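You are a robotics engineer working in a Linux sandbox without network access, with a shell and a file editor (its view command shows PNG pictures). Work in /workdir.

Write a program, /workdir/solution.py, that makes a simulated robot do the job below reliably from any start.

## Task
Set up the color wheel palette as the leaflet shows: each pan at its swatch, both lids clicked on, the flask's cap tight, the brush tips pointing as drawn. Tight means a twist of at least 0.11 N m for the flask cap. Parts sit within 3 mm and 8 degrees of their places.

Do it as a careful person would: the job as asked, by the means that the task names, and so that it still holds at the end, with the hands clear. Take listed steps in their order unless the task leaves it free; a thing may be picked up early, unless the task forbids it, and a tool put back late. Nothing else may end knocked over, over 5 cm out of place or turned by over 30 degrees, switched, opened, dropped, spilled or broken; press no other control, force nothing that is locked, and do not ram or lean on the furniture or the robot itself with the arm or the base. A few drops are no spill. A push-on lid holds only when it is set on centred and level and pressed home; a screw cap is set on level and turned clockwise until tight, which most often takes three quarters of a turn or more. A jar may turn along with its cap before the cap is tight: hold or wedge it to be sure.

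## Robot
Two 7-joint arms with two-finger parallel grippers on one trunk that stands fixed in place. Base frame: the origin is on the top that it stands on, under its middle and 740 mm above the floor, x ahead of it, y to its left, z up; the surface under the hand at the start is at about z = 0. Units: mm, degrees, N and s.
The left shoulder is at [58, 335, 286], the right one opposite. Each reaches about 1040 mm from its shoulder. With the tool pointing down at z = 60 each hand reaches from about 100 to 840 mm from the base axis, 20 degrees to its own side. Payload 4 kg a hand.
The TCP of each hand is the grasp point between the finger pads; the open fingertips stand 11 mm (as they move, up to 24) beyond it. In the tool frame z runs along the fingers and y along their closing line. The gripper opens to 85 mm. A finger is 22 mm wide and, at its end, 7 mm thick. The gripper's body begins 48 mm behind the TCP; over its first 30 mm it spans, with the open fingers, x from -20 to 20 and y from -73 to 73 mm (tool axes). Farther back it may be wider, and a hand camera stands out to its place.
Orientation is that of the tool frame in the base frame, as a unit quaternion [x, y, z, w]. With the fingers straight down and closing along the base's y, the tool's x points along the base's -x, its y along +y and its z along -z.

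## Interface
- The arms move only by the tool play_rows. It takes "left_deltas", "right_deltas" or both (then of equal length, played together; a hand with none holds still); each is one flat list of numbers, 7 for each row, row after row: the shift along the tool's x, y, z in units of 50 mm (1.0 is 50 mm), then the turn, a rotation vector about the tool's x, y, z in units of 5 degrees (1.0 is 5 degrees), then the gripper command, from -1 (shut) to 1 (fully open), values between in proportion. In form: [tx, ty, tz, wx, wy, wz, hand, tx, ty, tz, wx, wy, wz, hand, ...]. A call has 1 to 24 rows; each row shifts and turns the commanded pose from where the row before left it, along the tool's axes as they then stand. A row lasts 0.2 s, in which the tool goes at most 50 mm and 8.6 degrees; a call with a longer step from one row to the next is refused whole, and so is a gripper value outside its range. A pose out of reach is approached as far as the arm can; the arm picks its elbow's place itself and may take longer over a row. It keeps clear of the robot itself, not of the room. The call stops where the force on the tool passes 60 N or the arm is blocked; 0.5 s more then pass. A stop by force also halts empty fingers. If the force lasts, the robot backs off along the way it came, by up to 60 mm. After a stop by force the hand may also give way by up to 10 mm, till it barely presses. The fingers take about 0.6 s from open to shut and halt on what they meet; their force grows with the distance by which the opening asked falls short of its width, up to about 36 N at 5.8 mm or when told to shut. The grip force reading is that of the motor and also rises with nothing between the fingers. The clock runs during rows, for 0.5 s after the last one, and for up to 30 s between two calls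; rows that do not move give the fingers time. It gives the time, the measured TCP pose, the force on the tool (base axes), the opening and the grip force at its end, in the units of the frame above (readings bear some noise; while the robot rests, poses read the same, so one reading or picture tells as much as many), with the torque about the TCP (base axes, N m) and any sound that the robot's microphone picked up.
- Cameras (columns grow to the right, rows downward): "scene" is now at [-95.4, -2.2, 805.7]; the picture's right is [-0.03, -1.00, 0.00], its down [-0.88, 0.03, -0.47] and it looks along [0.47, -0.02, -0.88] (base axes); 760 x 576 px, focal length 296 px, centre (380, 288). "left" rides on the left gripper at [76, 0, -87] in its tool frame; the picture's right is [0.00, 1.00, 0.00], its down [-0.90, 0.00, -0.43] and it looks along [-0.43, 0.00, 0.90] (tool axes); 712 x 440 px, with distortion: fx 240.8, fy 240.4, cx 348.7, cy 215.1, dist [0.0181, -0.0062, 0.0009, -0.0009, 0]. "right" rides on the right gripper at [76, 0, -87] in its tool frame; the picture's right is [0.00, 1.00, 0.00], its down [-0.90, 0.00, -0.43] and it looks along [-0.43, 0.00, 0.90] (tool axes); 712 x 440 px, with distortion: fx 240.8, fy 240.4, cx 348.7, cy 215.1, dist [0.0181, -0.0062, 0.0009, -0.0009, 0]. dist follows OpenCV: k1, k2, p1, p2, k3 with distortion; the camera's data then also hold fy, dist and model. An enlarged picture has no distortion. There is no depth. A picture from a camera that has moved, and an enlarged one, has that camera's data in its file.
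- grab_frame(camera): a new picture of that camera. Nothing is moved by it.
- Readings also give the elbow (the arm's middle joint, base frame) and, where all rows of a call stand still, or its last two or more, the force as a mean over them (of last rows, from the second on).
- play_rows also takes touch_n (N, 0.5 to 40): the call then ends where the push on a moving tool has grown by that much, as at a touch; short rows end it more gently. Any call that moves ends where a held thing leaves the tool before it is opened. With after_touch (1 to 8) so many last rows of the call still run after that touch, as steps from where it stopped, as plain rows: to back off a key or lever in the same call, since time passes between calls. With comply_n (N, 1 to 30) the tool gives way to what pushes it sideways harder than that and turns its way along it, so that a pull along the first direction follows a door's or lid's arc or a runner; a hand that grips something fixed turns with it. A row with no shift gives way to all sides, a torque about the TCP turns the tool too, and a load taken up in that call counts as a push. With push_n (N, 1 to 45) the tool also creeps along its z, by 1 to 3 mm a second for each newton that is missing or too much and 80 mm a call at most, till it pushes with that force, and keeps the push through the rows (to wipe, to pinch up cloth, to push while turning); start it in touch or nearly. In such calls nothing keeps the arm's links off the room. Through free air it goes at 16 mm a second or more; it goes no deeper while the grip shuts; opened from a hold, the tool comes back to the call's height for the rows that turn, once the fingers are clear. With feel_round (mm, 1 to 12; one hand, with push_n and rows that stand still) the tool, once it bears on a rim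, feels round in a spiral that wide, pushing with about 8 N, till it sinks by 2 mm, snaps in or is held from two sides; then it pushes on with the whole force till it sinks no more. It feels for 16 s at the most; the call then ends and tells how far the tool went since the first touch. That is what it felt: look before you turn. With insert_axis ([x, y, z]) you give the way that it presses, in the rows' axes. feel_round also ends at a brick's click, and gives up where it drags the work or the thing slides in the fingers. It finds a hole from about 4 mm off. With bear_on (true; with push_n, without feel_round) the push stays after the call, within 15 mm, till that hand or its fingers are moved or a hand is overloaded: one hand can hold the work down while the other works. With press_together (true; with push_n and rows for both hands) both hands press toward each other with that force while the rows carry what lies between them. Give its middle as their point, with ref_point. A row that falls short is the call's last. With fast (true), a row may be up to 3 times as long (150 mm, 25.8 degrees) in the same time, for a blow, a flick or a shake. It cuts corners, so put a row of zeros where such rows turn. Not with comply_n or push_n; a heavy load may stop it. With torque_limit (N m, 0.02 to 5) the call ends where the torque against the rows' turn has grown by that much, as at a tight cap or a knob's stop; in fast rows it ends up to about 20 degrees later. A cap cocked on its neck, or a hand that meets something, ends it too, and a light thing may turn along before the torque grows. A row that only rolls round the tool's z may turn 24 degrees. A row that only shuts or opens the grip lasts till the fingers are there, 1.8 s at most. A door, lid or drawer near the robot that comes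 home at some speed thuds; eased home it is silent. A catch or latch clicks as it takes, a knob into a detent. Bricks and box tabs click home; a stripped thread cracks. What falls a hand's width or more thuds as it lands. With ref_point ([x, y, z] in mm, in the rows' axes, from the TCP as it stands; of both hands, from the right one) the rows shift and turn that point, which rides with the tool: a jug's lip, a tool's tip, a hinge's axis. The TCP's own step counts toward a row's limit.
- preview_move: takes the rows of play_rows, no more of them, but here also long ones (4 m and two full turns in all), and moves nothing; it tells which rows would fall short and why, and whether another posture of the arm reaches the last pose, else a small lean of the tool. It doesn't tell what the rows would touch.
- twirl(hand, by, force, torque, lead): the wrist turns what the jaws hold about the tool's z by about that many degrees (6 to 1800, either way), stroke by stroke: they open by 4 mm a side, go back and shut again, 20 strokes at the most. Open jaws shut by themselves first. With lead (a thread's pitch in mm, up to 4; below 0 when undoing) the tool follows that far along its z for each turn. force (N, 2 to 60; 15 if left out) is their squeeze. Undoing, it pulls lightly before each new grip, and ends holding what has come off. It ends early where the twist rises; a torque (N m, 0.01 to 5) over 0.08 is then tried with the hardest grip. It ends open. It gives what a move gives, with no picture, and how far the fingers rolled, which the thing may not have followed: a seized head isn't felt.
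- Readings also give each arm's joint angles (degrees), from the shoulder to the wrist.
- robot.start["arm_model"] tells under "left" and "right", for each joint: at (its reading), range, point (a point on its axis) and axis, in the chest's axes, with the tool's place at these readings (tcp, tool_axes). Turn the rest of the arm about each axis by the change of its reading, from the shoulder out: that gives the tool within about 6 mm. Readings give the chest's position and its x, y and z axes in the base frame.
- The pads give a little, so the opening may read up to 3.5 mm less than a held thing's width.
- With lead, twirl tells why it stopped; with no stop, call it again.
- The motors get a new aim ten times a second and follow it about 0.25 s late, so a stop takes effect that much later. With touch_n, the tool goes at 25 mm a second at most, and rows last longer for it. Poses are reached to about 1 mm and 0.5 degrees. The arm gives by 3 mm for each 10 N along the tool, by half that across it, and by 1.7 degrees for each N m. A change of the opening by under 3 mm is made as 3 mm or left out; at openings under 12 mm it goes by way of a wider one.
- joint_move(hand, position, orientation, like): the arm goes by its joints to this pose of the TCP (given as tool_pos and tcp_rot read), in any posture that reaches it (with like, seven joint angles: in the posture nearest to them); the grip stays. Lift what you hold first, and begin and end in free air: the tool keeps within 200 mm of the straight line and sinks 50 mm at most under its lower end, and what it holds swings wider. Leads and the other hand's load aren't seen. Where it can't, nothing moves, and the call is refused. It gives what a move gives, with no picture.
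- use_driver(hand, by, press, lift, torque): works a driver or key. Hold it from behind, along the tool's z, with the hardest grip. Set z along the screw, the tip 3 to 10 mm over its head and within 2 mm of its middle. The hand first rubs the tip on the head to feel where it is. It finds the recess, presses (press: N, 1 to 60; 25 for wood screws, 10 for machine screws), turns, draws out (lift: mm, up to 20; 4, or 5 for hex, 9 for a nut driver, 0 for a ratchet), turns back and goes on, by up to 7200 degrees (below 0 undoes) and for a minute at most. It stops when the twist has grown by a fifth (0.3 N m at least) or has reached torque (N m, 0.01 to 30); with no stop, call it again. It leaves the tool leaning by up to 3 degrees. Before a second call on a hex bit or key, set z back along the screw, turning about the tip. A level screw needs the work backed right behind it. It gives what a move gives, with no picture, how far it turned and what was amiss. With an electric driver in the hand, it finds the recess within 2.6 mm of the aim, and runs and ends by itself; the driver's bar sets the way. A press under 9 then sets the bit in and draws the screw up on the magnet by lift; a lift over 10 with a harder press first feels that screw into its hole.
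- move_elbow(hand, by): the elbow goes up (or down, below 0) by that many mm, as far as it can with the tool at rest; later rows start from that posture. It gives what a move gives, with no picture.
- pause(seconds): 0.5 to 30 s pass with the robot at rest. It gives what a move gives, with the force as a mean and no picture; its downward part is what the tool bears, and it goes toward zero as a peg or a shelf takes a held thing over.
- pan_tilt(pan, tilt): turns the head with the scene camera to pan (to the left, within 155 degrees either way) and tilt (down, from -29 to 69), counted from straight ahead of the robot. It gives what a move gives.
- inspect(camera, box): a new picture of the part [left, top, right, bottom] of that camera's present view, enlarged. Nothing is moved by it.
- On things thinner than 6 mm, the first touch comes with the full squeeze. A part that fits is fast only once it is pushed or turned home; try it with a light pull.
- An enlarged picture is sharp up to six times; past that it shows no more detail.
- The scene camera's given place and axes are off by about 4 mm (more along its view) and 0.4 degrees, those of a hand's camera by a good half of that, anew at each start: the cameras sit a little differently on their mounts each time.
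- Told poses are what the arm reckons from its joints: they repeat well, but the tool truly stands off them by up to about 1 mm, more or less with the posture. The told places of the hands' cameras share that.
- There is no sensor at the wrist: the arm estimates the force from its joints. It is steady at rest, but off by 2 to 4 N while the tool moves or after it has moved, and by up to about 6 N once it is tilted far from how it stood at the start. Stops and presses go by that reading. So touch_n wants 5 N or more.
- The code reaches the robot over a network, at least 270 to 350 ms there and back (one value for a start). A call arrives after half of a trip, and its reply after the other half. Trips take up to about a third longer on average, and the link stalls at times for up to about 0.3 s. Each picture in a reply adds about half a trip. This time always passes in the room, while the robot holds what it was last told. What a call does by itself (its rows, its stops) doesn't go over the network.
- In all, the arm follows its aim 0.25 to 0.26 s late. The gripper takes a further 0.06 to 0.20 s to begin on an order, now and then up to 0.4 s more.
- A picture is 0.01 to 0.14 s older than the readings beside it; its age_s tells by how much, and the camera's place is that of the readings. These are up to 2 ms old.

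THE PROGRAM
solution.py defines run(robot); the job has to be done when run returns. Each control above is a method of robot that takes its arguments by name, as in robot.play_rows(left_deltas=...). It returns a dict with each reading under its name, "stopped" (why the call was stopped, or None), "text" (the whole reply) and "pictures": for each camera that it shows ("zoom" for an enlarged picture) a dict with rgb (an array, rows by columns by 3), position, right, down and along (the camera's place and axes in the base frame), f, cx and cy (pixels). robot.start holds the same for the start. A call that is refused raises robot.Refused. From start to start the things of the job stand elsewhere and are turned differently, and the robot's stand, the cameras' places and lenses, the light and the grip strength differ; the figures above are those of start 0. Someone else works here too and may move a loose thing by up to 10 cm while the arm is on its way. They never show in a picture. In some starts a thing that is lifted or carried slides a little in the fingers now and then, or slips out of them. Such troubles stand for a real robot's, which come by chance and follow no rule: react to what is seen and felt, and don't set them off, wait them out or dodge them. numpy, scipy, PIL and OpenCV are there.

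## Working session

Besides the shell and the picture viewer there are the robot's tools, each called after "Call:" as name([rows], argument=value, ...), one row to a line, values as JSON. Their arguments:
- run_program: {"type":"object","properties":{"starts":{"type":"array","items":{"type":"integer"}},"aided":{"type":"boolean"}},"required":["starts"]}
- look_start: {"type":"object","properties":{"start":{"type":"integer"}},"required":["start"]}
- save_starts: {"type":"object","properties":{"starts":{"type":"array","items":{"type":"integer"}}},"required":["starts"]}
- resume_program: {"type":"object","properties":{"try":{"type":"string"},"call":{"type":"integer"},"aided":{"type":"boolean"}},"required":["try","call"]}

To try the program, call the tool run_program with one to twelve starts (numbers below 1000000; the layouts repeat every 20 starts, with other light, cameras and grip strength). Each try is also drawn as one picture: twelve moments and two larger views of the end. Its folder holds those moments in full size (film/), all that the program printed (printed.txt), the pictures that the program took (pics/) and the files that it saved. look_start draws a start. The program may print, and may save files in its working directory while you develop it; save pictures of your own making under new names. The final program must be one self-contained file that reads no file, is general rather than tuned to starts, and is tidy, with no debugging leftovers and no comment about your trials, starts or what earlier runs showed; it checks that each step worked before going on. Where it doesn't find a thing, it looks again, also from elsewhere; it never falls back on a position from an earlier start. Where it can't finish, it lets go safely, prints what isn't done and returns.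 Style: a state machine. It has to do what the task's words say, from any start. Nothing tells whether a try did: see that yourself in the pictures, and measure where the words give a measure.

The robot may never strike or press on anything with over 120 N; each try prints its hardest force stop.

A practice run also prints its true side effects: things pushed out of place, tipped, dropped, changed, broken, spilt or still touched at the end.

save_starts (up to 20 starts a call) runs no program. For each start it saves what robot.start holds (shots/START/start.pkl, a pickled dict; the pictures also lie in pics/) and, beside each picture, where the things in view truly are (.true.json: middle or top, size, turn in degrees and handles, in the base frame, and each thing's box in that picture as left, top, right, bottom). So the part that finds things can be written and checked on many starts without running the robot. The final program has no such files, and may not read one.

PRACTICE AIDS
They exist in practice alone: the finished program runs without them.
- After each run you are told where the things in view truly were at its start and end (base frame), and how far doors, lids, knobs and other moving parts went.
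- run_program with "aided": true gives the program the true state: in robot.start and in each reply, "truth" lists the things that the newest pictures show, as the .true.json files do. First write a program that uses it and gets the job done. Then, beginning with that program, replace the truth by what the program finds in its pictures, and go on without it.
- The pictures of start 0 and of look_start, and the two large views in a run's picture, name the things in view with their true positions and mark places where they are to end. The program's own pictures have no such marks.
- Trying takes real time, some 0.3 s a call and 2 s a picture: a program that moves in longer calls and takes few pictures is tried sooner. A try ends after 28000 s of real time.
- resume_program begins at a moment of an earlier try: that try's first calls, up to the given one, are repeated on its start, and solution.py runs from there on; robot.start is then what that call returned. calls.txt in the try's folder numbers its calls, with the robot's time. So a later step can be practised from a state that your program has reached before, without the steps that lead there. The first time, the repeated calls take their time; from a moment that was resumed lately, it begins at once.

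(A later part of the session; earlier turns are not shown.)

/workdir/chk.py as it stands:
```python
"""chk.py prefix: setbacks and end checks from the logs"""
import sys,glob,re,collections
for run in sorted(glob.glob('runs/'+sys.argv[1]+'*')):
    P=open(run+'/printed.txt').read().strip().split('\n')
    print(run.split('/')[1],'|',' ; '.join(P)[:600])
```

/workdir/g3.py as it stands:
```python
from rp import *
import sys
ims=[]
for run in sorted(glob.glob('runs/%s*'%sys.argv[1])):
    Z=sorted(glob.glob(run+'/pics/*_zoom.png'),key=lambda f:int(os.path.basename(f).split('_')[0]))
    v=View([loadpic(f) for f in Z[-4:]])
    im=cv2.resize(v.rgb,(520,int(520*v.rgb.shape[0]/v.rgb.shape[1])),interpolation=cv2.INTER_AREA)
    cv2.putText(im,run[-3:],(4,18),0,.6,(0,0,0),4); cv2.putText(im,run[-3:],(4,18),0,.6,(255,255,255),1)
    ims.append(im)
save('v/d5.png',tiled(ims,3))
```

View /workdir/v/d5.png

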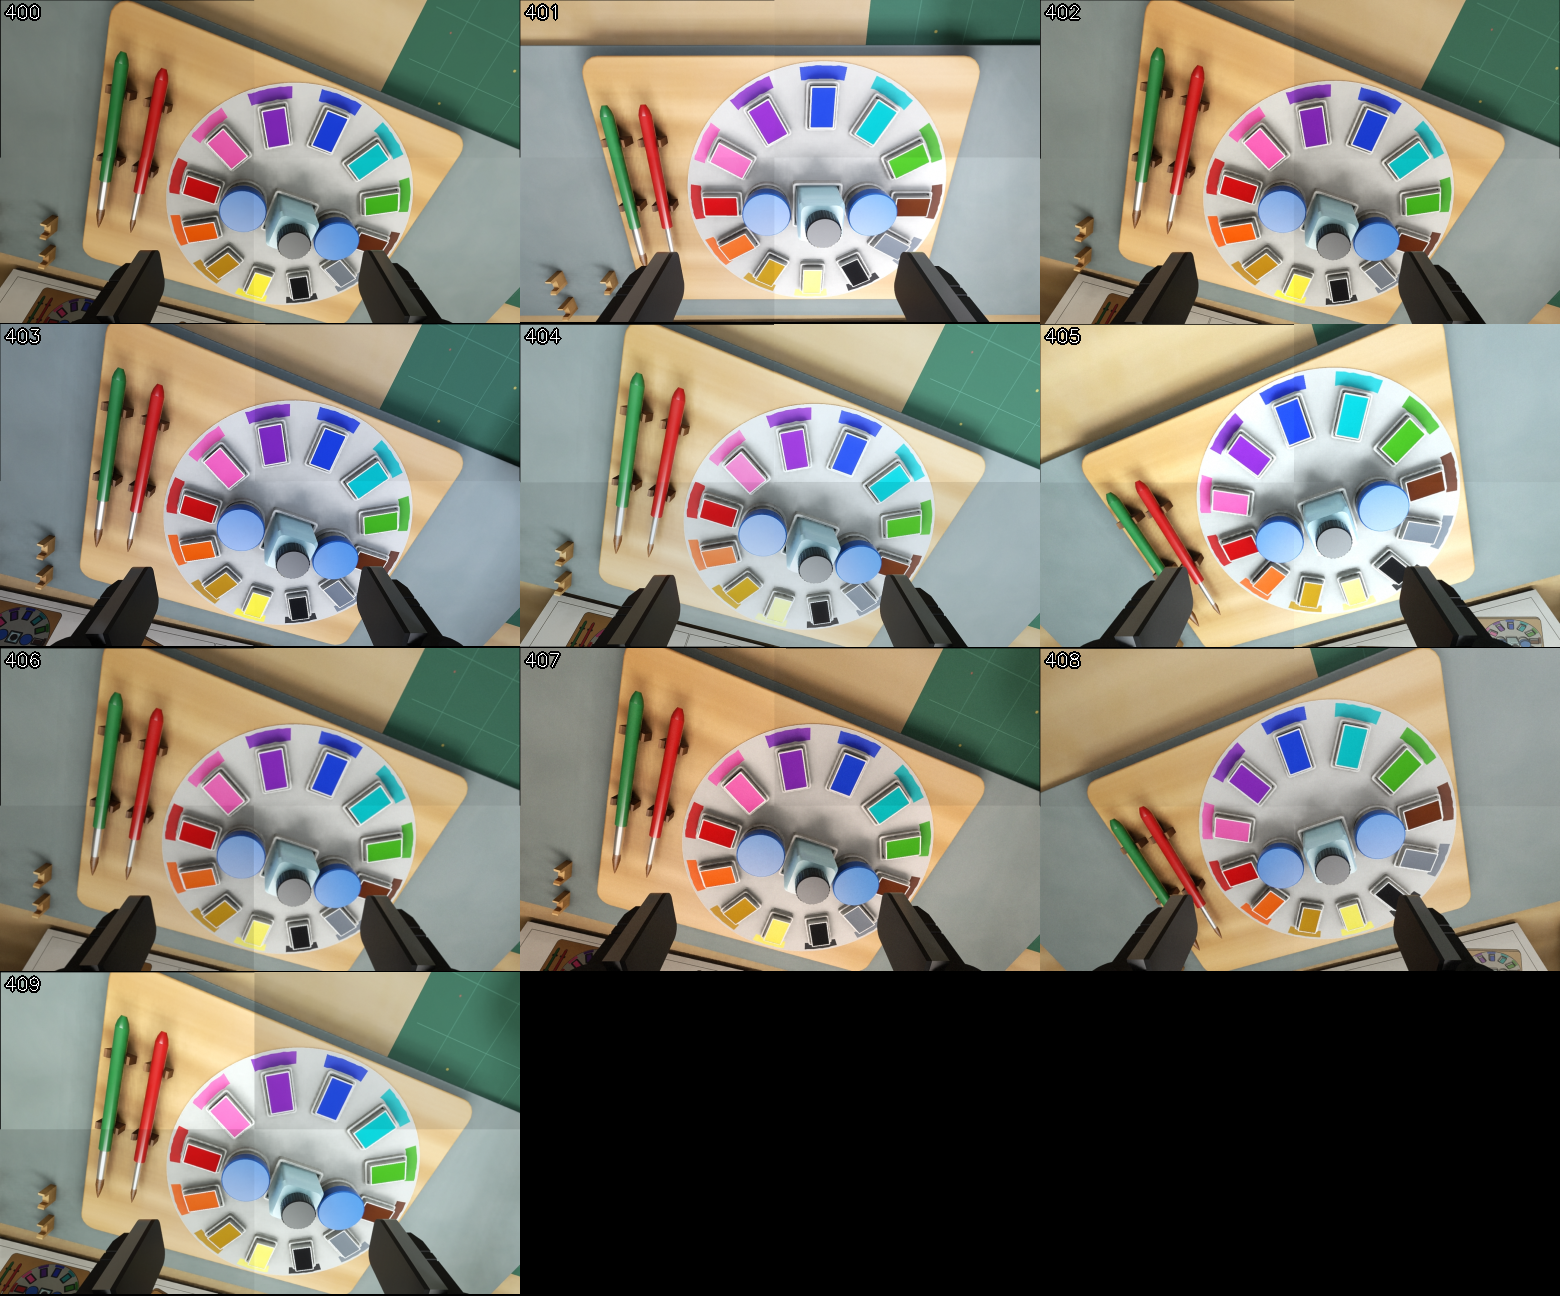

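Call:
run_program(starts=[1410,1411,1412,1413,1414,1415,1416,1417,1418,1419])

```text
start 1410: the program ran to its end; ended at 1021 s after 483 calls; force stops 0; side effects: none; picture: runs/033_start1410/film.png
truly, at the start (base frame, mm): lemon whole pan middle [252.0, 197.0, 12.0], turned 4.0 degrees; ochre whole pan middle [190.0, 197.0, 12.0], turned 3.0 degrees; orange whole pan middle [376.0, 197.0, 12.0], turned -3.0 degrees; scarlet whole pan middle [376.0, 145.0, 12.0], turned -6.0 degrees; rose whole pan middle [327.0, 123.0, 12.0], turned 10.0 degrees; violet whole pan middle [243.0, 329.0, 6.0], turned -64.0 degrees; ultramarine whole pan middle [314.0, 197.0, 12.0], turned 0.0 degrees; turquoise whole pan middle [190.0, 145.0, 12.0], turned 5.0 degrees; sap green whole pan middle [252.0, 145.0, 12.0], turned 0.0 degrees; umber whole pan middle [168.0, 286.0, 10.0], turned 119.0 degrees; gray whole pan middle [376.0, 249.0, 12.0], turned 1.0 degrees; black whole pan middle [314.0, 249.0, 12.0], turned 2.0 degrees; dipper cup middle [208.0, -282.0, 18.0], turned -21.0 degrees; square water flask middle [348.0, -254.0, 33.0], turned -174.0 degrees; red travel brush middle [395.0, -303.0, 23.0], turned -157.0 degrees; green travel brush middle [435.0, -306.0, 23.0], turned -95.0 degrees
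truly, at the end (base frame, mm): lemon whole pan middle [378.0, -27.0, 29.0], turned 1.0 degrees; ochre whole pan middle [366.0, -71.0, 29.0], turned -30.0 degrees; orange whole pan middle [334.0, -104.0, 29.0], turned -60.0 degrees; scarlet whole pan middle [290.0, -116.0, 29.0], turned 90.0 degrees; rose whole pan middle [247.0, -103.0, 29.0], turned 60.0 degrees; violet whole pan middle [214.0, -71.0, 29.0], turned -150.0 degrees; ultramarine whole pan middle [203.0, -26.0, 29.0], turned 0.0 degrees; turquoise whole pan middle [213.0, 17.0, 29.0], turned -30.0 degrees; sap green whole pan middle [246.0, 49.0, 29.0], turned -60.0 degrees; umber whole pan middle [291.0, 62.0, 29.0], turned 90.0 degrees; gray whole pan middle [335.0, 49.0, 29.0], turned 60.0 degrees; black whole pan middle [367.0, 17.0, 29.0], turned 30.0 degrees; dipper cup middle [290.0, 19.0, 35.0], turned -56.0 degrees; dipper cup middle [290.0, -73.0, 35.0], turned 97.0 degrees; square water flask middle [290.0, -27.0, 50.0], turned -179.0 degrees; red travel brush middle [279.0, -168.0, 35.0], turned 49.0 degrees
The palette is set up.

start 1411: the program ran to its end; ended at 880 s after 454 calls; force stops 0; side effects: none; picture: runs/033_start1411/film.png
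truly, at the start (base frame, mm): lemon whole pan middle [302.0, 347.0, 12.0], turned 4.0 degrees; ochre whole pan middle [240.0, 347.0, 12.0], turned 3.0 degrees; orange whole pan middle [450.0, 336.0, 12.0], turned -141.0 degrees; scarlet whole pan middle [418.0, 287.0, 12.0], turned 108.0 degrees; rose whole pan middle [364.0, 295.0, 12.0], turned 0.0 degrees; violet whole pan middle [315.0, 424.0, 12.0], turned 17.0 degrees; ultramarine whole pan middle [364.0, 347.0, 12.0], turned 0.0 degrees; turquoise whole pan middle [240.0, 295.0, 12.0], turned 5.0 degrees; sap green whole pan middle [302.0, 295.0, 12.0], turned 0.0 degrees; umber whole pan middle [255.0, 440.0, 9.0], turned 133.0 degrees; gray whole pan middle [426.0, 399.0, 12.0], turned 1.0 degrees; black whole pan middle [364.0, 399.0, 12.0], turned 2.0 degrees; dipper cup middle [298.0, -289.0, 12.0], turned -85.0 degrees; dipper cup middle [158.0, -223.0, 12.0], turned 118.0 degrees; square water flask middle [398.0, -120.0, 33.0], turned 168.0 degrees; red travel brush middle [445.0, -153.0, 23.0], turned -159.0 degrees
truly, at the end (base frame, mm): lemon whole pan middle [429.0, 123.0, 29.0], turned -1.0 degrees; ochre whole pan middle [416.0, 79.0, 29.0], turned -30.0 degrees; orange whole pan middle [384.0, 47.0, 29.0], turned -60.0 degrees; scarlet whole pan middle [339.0, 35.0, 29.0], turned 90.0 degrees; rose whole pan middle [296.0, 47.0, 29.0], turned 60.0 degrees; violet whole pan middle [264.0, 79.0, 29.0], turned 30.0 degrees; ultramarine whole pan middle [252.0, 123.0, 29.0], turned 0.0 degrees; turquoise whole pan middle [264.0, 167.0, 29.0], turned -30.0 degrees; sap green whole pan middle [296.0, 199.0, 29.0], turned -60.0 degrees; umber whole pan middle [339.0, 211.0, 29.0], turned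 90.0 degrees; gray whole pan middle [384.0, 199.0, 29.0], turned 60.0 degrees; black whole pan middle [417.0, 167.0, 29.0], turned 30.0 degrees; dipper cup middle [340.0, 76.0, 35.0], turned -84.0 degrees; dipper cup middle [340.0, 170.0, 35.0], turned 82.0 degrees; square water flask middle [340.0, 124.0, 50.0], turned -180.0 degrees; red travel brush middle [328.0, -18.0, 35.0], turned 45.0 degrees
The palette is set up.

start 1412: the program ran to its end; ended at 881 s after 458 calls; force stops 0; side effects: none; picture: runs/033_start1412/film.png
truly, at the start (base frame, mm): lemon whole pan middle [302.0, 247.0, 12.0], turned 4.0 degrees; ochre whole pan middle [240.0, 247.0, 12.0], turned 3.0 degrees; orange whole pan middle [426.0, 247.0, 12.0], turned -3.0 degrees; scarlet whole pan middle [426.0, 195.0, 12.0], turned -6.0 degrees; rose whole pan middle [364.0, 180.0, 12.0], turned 0.0 degrees; violet whole pan middle [293.0, 310.0, 12.0], turned 137.0 degrees; ultramarine whole pan middle [346.0, 257.0, 12.0], turned 90.0 degrees; turquoise whole pan middle [240.0, 195.0, 12.0], turned 5.0 degrees; sap green whole pan middle [302.0, 195.0, 12.0], turned 0.0 degrees; umber whole pan middle [240.0, 299.0, 12.0], turned 4.0 degrees; gray whole pan middle [426.0, 299.0, 12.0], turned 1.0 degrees; black whole pan middle [364.0, 299.0, 12.0], turned 2.0 degrees; dipper cup middle [156.0, -219.0, 12.0], turned 145.0 degrees; dipper cup middle [168.0, -360.0, 12.0], turned -64.0 degrees; square water flask middle [383.0, -220.0, 33.0], turned -87.0 degrees; red travel brush middle [445.0, -253.0, 23.0], turned -163.0 degrees
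truly, at the end (base frame, mm): lemon whole pan middle [428.0, 23.0, 29.0], turned 0.0 degrees; ochre whole pan middle [417.0, -21.0, 29.0], turned -30.0 degrees; orange whole pan middle [384.0, -53.0, 29.0], turned -60.0 degrees; scarlet whole pan middle [340.0, -66.0, 29.0], turned 90.0 degrees; rose whole pan middle [297.0, -54.0, 29.0], turned 60.0 degrees; violet whole pan middle [264.0, -22.0, 29.0], turned -150.0 degrees; ultramarine whole pan middle [252.0, 23.0, 29.0], turned 0.0 degrees; turquoise whole pan middle [264.0, 68.0, 29.0], turned -31.0 degrees; sap green whole pan middle [297.0, 99.0, 29.0], turned -60.0 degrees; umber whole pan middle [341.0, 110.0, 29.0], turned -90.0 degrees; gray whole pan middle [385.0, 99.0, 29.0], turned 60.0 degrees; black whole pan middle [417.0, 68.0, 29.0], turned 30.0 degrees; dipper cup middle [340.0, 70.0, 35.0], turned 158.0 degrees; dipper cup middle [339.0, -23.0, 35.0], turned -66.0 degrees; square water flask middle [340.0, 23.0, 50.0], turned -89.0 degrees; red travel brush middle [329.0, -118.0, 35.0], turned 47.0 degrees
The palette is set up.

start 1413: the program ran to its end; ended at 1031 s after 506 calls; force stops 0; side effects: none; picture: runs/033_start1413/film.png
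truly, at the start (base frame, mm): lemon whole pan middle [302.0, 297.0, 12.0], turned 4.0 degrees; ochre whole pan middle [224.0, 295.0, 12.0], turned 103.0 degrees; orange whole pan middle [426.0, 297.0, 12.0], turned -3.0 degrees; scarlet whole pan middle [426.0, 245.0, 12.0], turned -6.0 degrees; rose whole pan middle [364.0, 245.0, 12.0], turned 0.0 degrees; violet whole pan middle [197.0, 428.0, 6.0], turned -118.0 degrees; ultramarine whole pan middle [364.0, 297.0, 12.0], turned 0.0 degrees; turquoise whole pan middle [240.0, 245.0, 12.0], turned 5.0 degrees; sap green whole pan middle [302.0, 245.0, 12.0], turned 0.0 degrees; umber whole pan middle [240.0, 349.0, 12.0], turned 4.0 degrees; gray whole pan middle [426.0, 349.0, 12.0], turned 1.0 degrees; black whole pan middle [370.0, 357.0, 12.0], turned 138.0 degrees; dipper cup middle [140.0, -164.0, 12.0], turned -91.0 degrees; dipper cup middle [246.0, -297.0, 18.0], turned 6.0 degrees; square water flask middle [383.0, -170.0, 33.0], turned -87.0 degrees; red travel brush middle [445.0, -203.0, 23.0], turned -158.0 degrees
truly, at the end (base frame, mm): lemon whole pan middle [427.0, 73.0, 29.0], turned 0.0 degrees; ochre whole pan middle [417.0, 29.0, 29.0], turned 150.0 degrees; orange whole pan middle [384.0, -3.0, 29.0], turned -60.0 degrees; scarlet whole pan middle [340.0, -15.0, 29.0], turned 90.0 degrees; rose whole pan middle [296.0, -4.0, 29.0], turned 60.0 degrees; violet whole pan middle [264.0, 29.0, 29.0], turned -150.0 degrees; ultramarine whole pan middle [252.0, 74.0, 29.0], turned 0.0 degrees; turquoise whole pan middle [264.0, 118.0, 29.0], turned -30.0 degrees; sap green whole pan middle [296.0, 150.0, 29.0], turned -60.0 degrees; umber whole pan middle [339.0, 162.0, 29.0], turned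 90.0 degrees; gray whole pan middle [384.0, 149.0, 29.0], turned 60.0 degrees; black whole pan middle [416.0, 117.0, 29.0], turned -150.0 degrees; dipper cup middle [341.0, 119.0, 35.0], turned -131.0 degrees; dipper cup middle [340.0, 28.0, 35.0], turned 6.0 degrees; square water flask middle [341.0, 73.0, 50.0], turned -90.0 degrees; red travel brush middle [329.0, -67.0, 35.0], turned -90.0 degrees
orange pan, grasp: it is not where it was seen
The palette is set up.

start 1414: the program ran to its end; ended at 912 s after 464 calls; force stops 0; side effects: none; picture: runs/033_start1414/film.png
truly, at the start (base frame, mm): lemon whole pan middle [302.0, 347.0, 12.0], turned 4.0 degrees; ochre whole pan middle [240.0, 347.0, 12.0], turned 3.0 degrees; orange whole pan middle [451.0, 344.0, 12.0], turned 113.0 degrees; scarlet whole pan middle [426.0, 295.0, 12.0], turned -6.0 degrees; rose whole pan middle [364.0, 295.0, 12.0], turned 0.0 degrees; violet whole pan middle [286.0, 438.0, 10.0], turned -117.0 degrees; ultramarine whole pan middle [364.0, 347.0, 12.0], turned 0.0 degrees; turquoise whole pan middle [240.0, 295.0, 12.0], turned 5.0 degrees; sap green whole pan middle [314.0, 299.0, 12.0], turned -148.0 degrees; umber whole pan middle [220.0, 390.0, 12.0], turned 16.0 degrees; gray whole pan middle [458.0, 405.0, 12.0], turned 96.0 degrees; black whole pan middle [364.0, 399.0, 12.0], turned 2.0 degrees; dipper cup middle [167.0, -156.0, 12.0], turned -38.0 degrees; dipper cup middle [141.0, -265.0, 12.0], turned 13.0 degrees; square water flask middle [375.0, -108.0, 33.0], turned -64.0 degrees; red travel brush middle [445.0, -153.0, 23.0], turned -161.0 degrees
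truly, at the end (base frame, mm): lemon whole pan middle [427.0, 123.0, 29.0], turned 0.0 degrees; ochre whole pan middle [416.0, 80.0, 29.0], turned -30.0 degrees; orange whole pan middle [384.0, 46.0, 29.0], turned 120.0 degrees; scarlet whole pan middle [340.0, 35.0, 29.0], turned 90.0 degrees; rose whole pan middle [296.0, 47.0, 29.0], turned 60.0 degrees; violet whole pan middle [264.0, 78.0, 29.0], turned 30.0 degrees; ultramarine whole pan middle [252.0, 123.0, 29.0], turned 0.0 degrees; turquoise whole pan middle [263.0, 167.0, 29.0], turned -30.0 degrees; sap green whole pan middle [297.0, 199.0, 29.0], turned -60.0 degrees; umber whole pan middle [340.0, 211.0, 29.0], turned 90.0 degrees; gray whole pan middle [385.0, 200.0, 29.0], turned 60.0 degrees; black whole pan middle [416.0, 167.0, 29.0], turned 30.0 degrees; dipper cup middle [340.0, 169.0, 35.0], turned -20.0 degrees; dipper cup middle [340.0, 76.0, 35.0], turned -1.0 degrees; square water flask middle [340.0, 123.0, 50.0], turned -90.0 degrees; red travel brush middle [329.0, -17.0, 35.0], turned -90.0 degrees
The palette is set up.

start 1415: the program ran to its end; ended at 904 s after 461 calls; force stops 0; side effects: none; picture: runs/033_start1415/film.png
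truly, at the start (base frame, mm): lemon whole pan middle [302.0, 347.0, 12.0], turned 4.0 degrees; ochre whole pan middle [240.0, 347.0, 12.0], turned 3.0 degrees; orange whole pan middle [426.0, 347.0, 12.0], turned -3.0 degrees; scarlet whole pan middle [449.0, 293.0, 12.0], turned -117.0 degrees; rose whole pan middle [364.0, 295.0, 12.0], turned 0.0 degrees; violet whole pan middle [302.0, 399.0, 12.0], turned -6.0 degrees; ultramarine whole pan middle [364.0, 347.0, 12.0], turned 0.0 degrees; turquoise whole pan middle [235.0, 306.0, 12.0], turned 35.0 degrees; sap green whole pan middle [302.0, 295.0, 12.0], turned 0.0 degrees; umber whole pan middle [240.0, 399.0, 12.0], turned 4.0 degrees; gray whole pan middle [426.0, 399.0, 12.0], turned 1.0 degrees; black whole pan middle [364.0, 399.0, 12.0], turned 2.0 degrees; dipper cup middle [278.0, -292.0, 12.0], turned 63.0 degrees; dipper cup middle [108.0, -200.0, 12.0], turned 87.0 degrees; square water flask middle [397.0, -117.0, 33.0], turned -22.0 degrees; red travel brush middle [445.0, -153.0, 23.0], turned -163.0 degrees
truly, at the end (base frame, mm): lemon whole pan middle [428.0, 123.0, 29.0], turned -1.0 degrees; ochre whole pan middle [417.0, 79.0, 29.0], turned -30.0 degrees; orange whole pan middle [384.0, 47.0, 29.0], turned -60.0 degrees; scarlet whole pan middle [341.0, 35.0, 29.0], turned -90.0 degrees; rose whole pan middle [296.0, 46.0, 29.0], turned 60.0 degrees; violet whole pan middle [264.0, 79.0, 29.0], turned 29.0 degrees; ultramarine whole pan middle [252.0, 123.0, 29.0], turned 0.0 degrees; turquoise whole pan middle [264.0, 167.0, 29.0], turned -30.0 degrees; sap green whole pan middle [296.0, 200.0, 29.0], turned -60.0 degrees; umber whole pan middle [340.0, 211.0, 29.0], turned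 89.0 degrees; gray whole pan middle [384.0, 200.0, 29.0], turned 60.0 degrees; black whole pan middle [417.0, 167.0, 29.0], turned 30.0 degrees; dipper cup middle [340.0, 76.0, 35.0], turned 63.0 degrees; dipper cup middle [340.0, 169.0, 35.0], turned 58.0 degrees; square water flask middle [340.0, 123.0, 50.0], turned 1.0 degrees; red travel brush middle [328.0, -17.0, 35.0], turned -90.0 degrees
left cup, grasp: it is not where it was seen
The palette is set up.

start 1416: the program ran to its end; ended at 881 s after 479 calls; force stops 0; side effects: none; picture: runs/033_start1416/film.png
truly, at the start (base frame, mm): lemon whole pan middle [302.0, 247.0, 12.0], turned 4.0 degrees; ochre whole pan middle [240.0, 247.0, 12.0], turned 3.0 degrees; orange whole pan middle [426.0, 247.0, 12.0], turned -3.0 degrees; scarlet whole pan middle [426.0, 195.0, 12.0], turned -6.0 degrees; rose whole pan middle [364.0, 195.0, 12.0], turned 0.0 degrees; violet whole pan middle [302.0, 299.0, 12.0], turned -6.0 degrees; ultramarine whole pan middle [364.0, 247.0, 12.0], turned 0.0 degrees; turquoise whole pan middle [230.0, 195.0, 12.0], turned 94.0 degrees; sap green whole pan middle [302.0, 195.0, 12.0], turned 0.0 degrees; umber whole pan middle [211.0, 306.0, 12.0], turned 26.0 degrees; gray whole pan middle [426.0, 299.0, 12.0], turned 1.0 degrees; black whole pan middle [364.0, 299.0, 12.0], turned 2.0 degrees; dipper cup middle [167.0, -255.0, 12.0], turned -108.0 degrees; dipper cup middle [225.0, -333.0, 18.0], turned 9.0 degrees; square water flask middle [383.0, -220.0, 33.0], turned -87.0 degrees; red travel brush middle [445.0, -253.0, 23.0], turned -163.0 degrees
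truly, at the end (base frame, mm): lemon whole pan middle [428.0, 24.0, 29.0], turned 0.0 degrees; ochre whole pan middle [417.0, -21.0, 29.0], turned -31.0 degrees; orange whole pan middle [384.0, -54.0, 29.0], turned -60.0 degrees; scarlet whole pan middle [340.0, -65.0, 29.0], turned 90.0 degrees; rose whole pan middle [297.0, -54.0, 29.0], turned 60.0 degrees; violet whole pan middle [264.0, -21.0, 29.0], turned 30.0 degrees; ultramarine whole pan middle [252.0, 24.0, 29.0], turned 1.0 degrees; turquoise whole pan middle [264.0, 67.0, 29.0], turned 150.0 degrees; sap green whole pan middle [296.0, 99.0, 29.0], turned -60.0 degrees; umber whole pan middle [340.0, 111.0, 29.0], turned 90.0 degrees; gray whole pan middle [384.0, 99.0, 29.0], turned 61.0 degrees; black whole pan middle [416.0, 67.0, 29.0], turned 31.0 degrees; dipper cup middle [340.0, 69.0, 35.0], turned -114.0 degrees; dipper cup middle [339.0, -23.0, 35.0], turned 11.0 degrees; square water flask middle [340.0, 23.0, 50.0], turned -89.0 degrees; red travel brush middle [329.0, -118.0, 35.0], turned 48.0 degrees
black pan, carry: it slipped out of the fingers
The palette is set up.

start 1417: the program ran to its end; ended at 901 s after 483 calls; force stops 0; side effects: none; picture: runs/033_start1417/film.png
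truly, at the start (base frame, mm): lemon whole pan middle [302.0, 247.0, 12.0], turned 4.0 degrees; ochre whole pan middle [240.0, 247.0, 12.0], turned 3.0 degrees; orange whole pan middle [426.0, 247.0, 12.0], turned -3.0 degrees; scarlet whole pan middle [426.0, 195.0, 12.0], turned -6.0 degrees; rose whole pan middle [364.0, 195.0, 12.0], turned 0.0 degrees; violet whole pan middle [296.0, 337.0, 10.0], turned 142.0 degrees; ultramarine whole pan middle [364.0, 247.0, 12.0], turned 0.0 degrees; turquoise whole pan middle [240.0, 195.0, 12.0], turned 5.0 degrees; sap green whole pan middle [302.0, 195.0, 12.0], turned 0.0 degrees; umber whole pan middle [125.0, 241.0, 6.0], turned -85.0 degrees; gray whole pan middle [451.0, 290.0, 12.0], turned -80.0 degrees; black whole pan middle [364.0, 299.0, 12.0], turned 2.0 degrees; dipper cup middle [212.0, -222.0, 18.0], turned -179.0 degrees; dipper cup middle [236.0, -322.0, 18.0], turned -87.0 degrees; square water flask middle [383.0, -220.0, 33.0], turned -87.0 degrees; red travel brush middle [445.0, -253.0, 23.0], turned -157.0 degrees
truly, at the end (base frame, mm): lemon whole pan middle [428.0, 23.0, 29.0], turned 0.0 degrees; ochre whole pan middle [417.0, -21.0, 29.0], turned -30.0 degrees; orange whole pan middle [385.0, -54.0, 29.0], turned -60.0 degrees; scarlet whole pan middle [340.0, -65.0, 29.0], turned 90.0 degrees; rose whole pan middle [296.0, -53.0, 29.0], turned 60.0 degrees; violet whole pan middle [264.0, -21.0, 29.0], turned 30.0 degrees; ultramarine whole pan middle [253.0, 23.0, 29.0], turned 0.0 degrees; turquoise whole pan middle [264.0, 68.0, 29.0], turned -30.0 degrees; sap green whole pan middle [296.0, 99.0, 29.0], turned -60.0 degrees; umber whole pan middle [340.0, 110.0, 29.0], turned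 -90.0 degrees; gray whole pan middle [384.0, 99.0, 29.0], turned -120.0 degrees; black whole pan middle [417.0, 68.0, 29.0], turned 30.0 degrees; dipper cup middle [340.0, 69.0, 35.0], turned 158.0 degrees; dipper cup middle [340.0, -24.0, 35.0], turned -99.0 degrees; square water flask middle [340.0, 23.0, 50.0], turned -90.0 degrees; red travel brush middle [329.0, -118.0, 35.0], turned 60.0 degrees
flask, grasp: it is not where it was seen
The palette is set up.

start 1418: the program ran to its end; ended at 939 s after 487 calls; force stops 0; side effects: none; picture: runs/033_start1418/film.png
truly, at the start (base frame, mm): lemon whole pan middle [282.0, 372.0, 12.0], turned -100.0 degrees; ochre whole pan middle [216.0, 337.0, 12.0], turned 13.0 degrees; orange whole pan middle [426.0, 347.0, 12.0], turned -3.0 degrees; scarlet whole pan middle [451.0, 297.0, 12.0], turned 126.0 degrees; rose whole pan middle [364.0, 295.0, 12.0], turned 0.0 degrees; violet whole pan middle [316.0, 525.0, 6.0], turned 135.0 degrees; ultramarine whole pan middle [364.0, 347.0, 12.0], turned 0.0 degrees; turquoise whole pan middle [240.0, 295.0, 12.0], turned 5.0 degrees; sap green whole pan middle [302.0, 295.0, 12.0], turned 0.0 degrees; umber whole pan middle [227.0, 389.0, 12.0], turned -32.0 degrees; gray whole pan middle [426.0, 399.0, 12.0], turned 1.0 degrees; black whole pan middle [364.0, 399.0, 12.0], turned 2.0 degrees; dipper cup middle [240.0, -120.0, 18.0], turned -90.0 degrees; dipper cup middle [157.0, -182.0, 12.0], turned 179.0 degrees; square water flask middle [383.0, -120.0, 33.0], turned -87.0 degrees; red travel brush middle [445.0, -153.0, 23.0], turned -160.0 degrees
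truly, at the end (base frame, mm): lemon whole pan middle [428.0, 123.0, 29.0], turned 180.0 degrees; ochre whole pan middle [417.0, 79.0, 29.0], turned -30.0 degrees; orange whole pan middle [385.0, 47.0, 29.0], turned -60.0 degrees; scarlet whole pan middle [341.0, 35.0, 29.0], turned 90.0 degrees; rose whole pan middle [297.0, 47.0, 29.0], turned 60.0 degrees; violet whole pan middle [264.0, 80.0, 29.0], turned -150.0 degrees; ultramarine whole pan middle [252.0, 123.0, 29.0], turned 0.0 degrees; turquoise whole pan middle [263.0, 168.0, 29.0], turned -30.0 degrees; sap green whole pan middle [297.0, 199.0, 29.0], turned -61.0 degrees; umber whole pan middle [339.0, 211.0, 29.0], turned 90.0 degrees; gray whole pan middle [384.0, 200.0, 29.0], turned 60.0 degrees; black whole pan middle [417.0, 167.0, 29.0], turned 30.0 degrees; dipper cup middle [340.0, 170.0, 35.0], turned -72.0 degrees; dipper cup middle [340.0, 77.0, 35.0], turned -170.0 degrees; square water flask middle [340.0, 123.0, 50.0], turned -90.0 degrees; red travel brush middle [328.0, -18.0, 35.0], turned 55.0 degrees
red brush, seat: it has slid too far in the fingers
The palette is set up.

start 1419: the program ran to its end; ended at 900 s after 454 calls; force stops 0; side effects: none; picture: runs/033_start1419/film.png
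truly, at the start (base frame, mm): lemon whole pan middle [302.0, 347.0, 12.0], turned 4.0 degrees; ochre whole pan middle [254.0, 338.0, 12.0], turned 95.0 degrees; orange whole pan middle [426.0, 358.0, 12.0], turned -149.0 degrees; scarlet whole pan middle [426.0, 295.0, 12.0], turned -6.0 degrees; rose whole pan middle [364.0, 295.0, 12.0], turned 0.0 degrees; violet whole pan middle [321.0, 415.0, 12.0], turned 87.0 degrees; ultramarine whole pan middle [364.0, 347.0, 12.0], turned 0.0 degrees; turquoise whole pan middle [218.0, 317.0, 12.0], turned -93.0 degrees; sap green whole pan middle [302.0, 295.0, 12.0], turned 0.0 degrees; umber whole pan middle [252.0, 422.0, 12.0], turned 87.0 degrees; gray whole pan middle [426.0, 399.0, 12.0], turned 1.0 degrees; black whole pan middle [364.0, 399.0, 12.0], turned 2.0 degrees; dipper cup middle [125.0, -131.0, 12.0], turned 97.0 degrees; dipper cup middle [208.0, -259.0, 16.0], turned -153.0 degrees; square water flask middle [383.0, -120.0, 33.0], turned -87.0 degrees; red travel brush middle [445.0, -153.0, 23.0], turned -163.0 degrees
truly, at the end (base frame, mm): lemon whole pan middle [428.0, 123.0, 29.0], turned 0.0 degrees; ochre whole pan middle [416.0, 80.0, 29.0], turned 150.0 degrees; orange whole pan middle [385.0, 47.0, 29.0], turned -60.0 degrees; scarlet whole pan middle [340.0, 35.0, 29.0], turned 90.0 degrees; rose whole pan middle [296.0, 48.0, 29.0], turned 60.0 degrees; violet whole pan middle [264.0, 79.0, 29.0], turned 30.0 degrees; ultramarine whole pan middle [252.0, 123.0, 29.0], turned 0.0 degrees; turquoise whole pan middle [264.0, 167.0, 29.0], turned -30.0 degrees; sap green whole pan middle [296.0, 199.0, 29.0], turned -60.0 degrees; umber whole pan middle [340.0, 211.0, 29.0], turned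 90.0 degrees; gray whole pan middle [384.0, 200.0, 29.0], turned 60.0 degrees; black whole pan middle [417.0, 167.0, 29.0], turned 30.0 degrees; dipper cup middle [340.0, 170.0, 35.0], turned 88.0 degrees; dipper cup middle [340.0, 77.0, 35.0], turned -128.0 degrees; square water flask middle [340.0, 124.0, 50.0], turned -90.0 degrees; red travel brush middle [329.0, -18.0, 35.0], turned 76.0 degrees
The palette is set up.
```

```bash
cd /workdir; python g3.py 033_; md5sum solution.py runs/032_start1400/solution.py runs/033_start1419/solution.py; python chk.py 032_ | grep -v "| The palette"; python chk.py 033_ | grep -v "| The palette"; grep -h "keys\|twirl" runs/031_start313/log.txt | cut -c1-330
```

```text
3e4076b9e81f36a1a59fcf11437aa4ff  solution.py
3e4076b9e81f36a1a59fcf11437aa4ff  runs/032_start1400/solution.py
3e4076b9e81f36a1a59fcf11437aa4ff  runs/033_start1419/solution.py
032_start1400 | right cup, carry: it slipped out of the fingers ; The palette is set up.
032_start1401 | ultramarine pan, grasp: it is not where it was seen ; The palette is set up.
032_start1405 | gray pan, carry: it slipped out of the fingers ; flask's cap, seat: it has slid too far in the fingers ; The palette is set up.
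032_start1409 | left cup's lid, grasp: it is not where it was seen ; The palette is set up.
033_start1413 | orange pan, grasp: it is not where it was seen ; The palette is set up.
033_start1415 | left cup, grasp: it is not where it was seen ; The palette is set up.
033_start1416 | black pan, carry: it slipped out of the fingers ; The palette is set up.
033_start1417 | flask, grasp: it is not where it was seen ; The palette is set up.
033_start1418 | red brush, seat: it has slid too far in the fingers ; The palette is set up.
   keys ['stopped', 'text', 'clock', 'chest position', 'chest axes', 'head pan, tilt', 'fingers rolled', 'strokes', 'pictures'] 720.0
   #398 twirl r n0  p[339.8, 72.9, 97.8] F[1.0, 1.7, -2.4] w41.7 t747 fingers rolled: 720.0 | strokes: 5
   keys ['stopped', 'text', 'clock', 'chest position', 'chest axes', 'head pan, tilt', 'fingers rolled', 'strokes', 'pictures'] 342.0
   #399 twirl r n0  p[339.2, 74.2, 96.5] F[1.0, 1.5, -2.4] w41.7 t786 fingers rolled: 342.0 | strokes: 4 | stopped: the twist at the wrist rose to the torque asked for
```

View /workdir/v/d5.png

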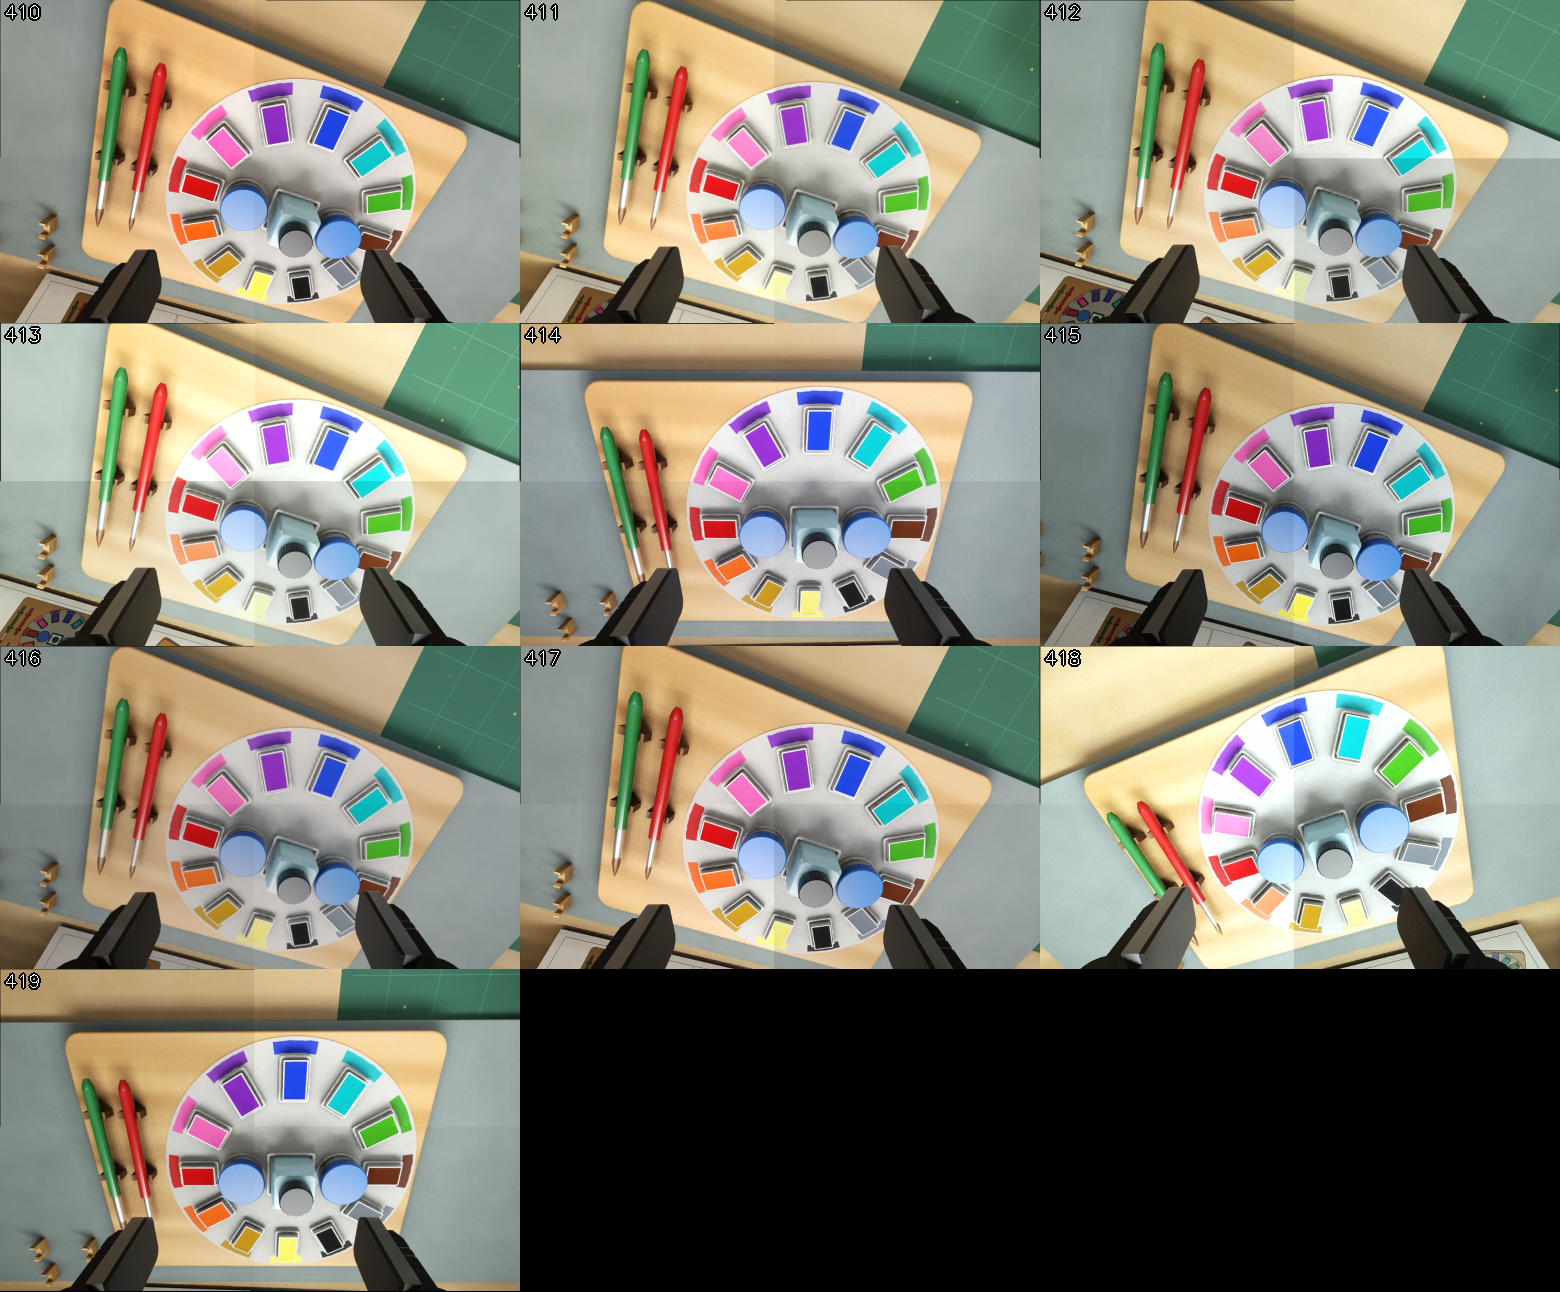

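```bash
cd /workdir && md5sum solution.py && wc -l solution.py && python3 -m py_compile solution.py && echo compiled && grep -nE "open\(|truth|pickle|imwrite|\.save\(" solution.py | head
```

```text
3e4076b9e81f36a1a59fcf11437aa4ff  solution.py
1839 solution.py
compiled
```

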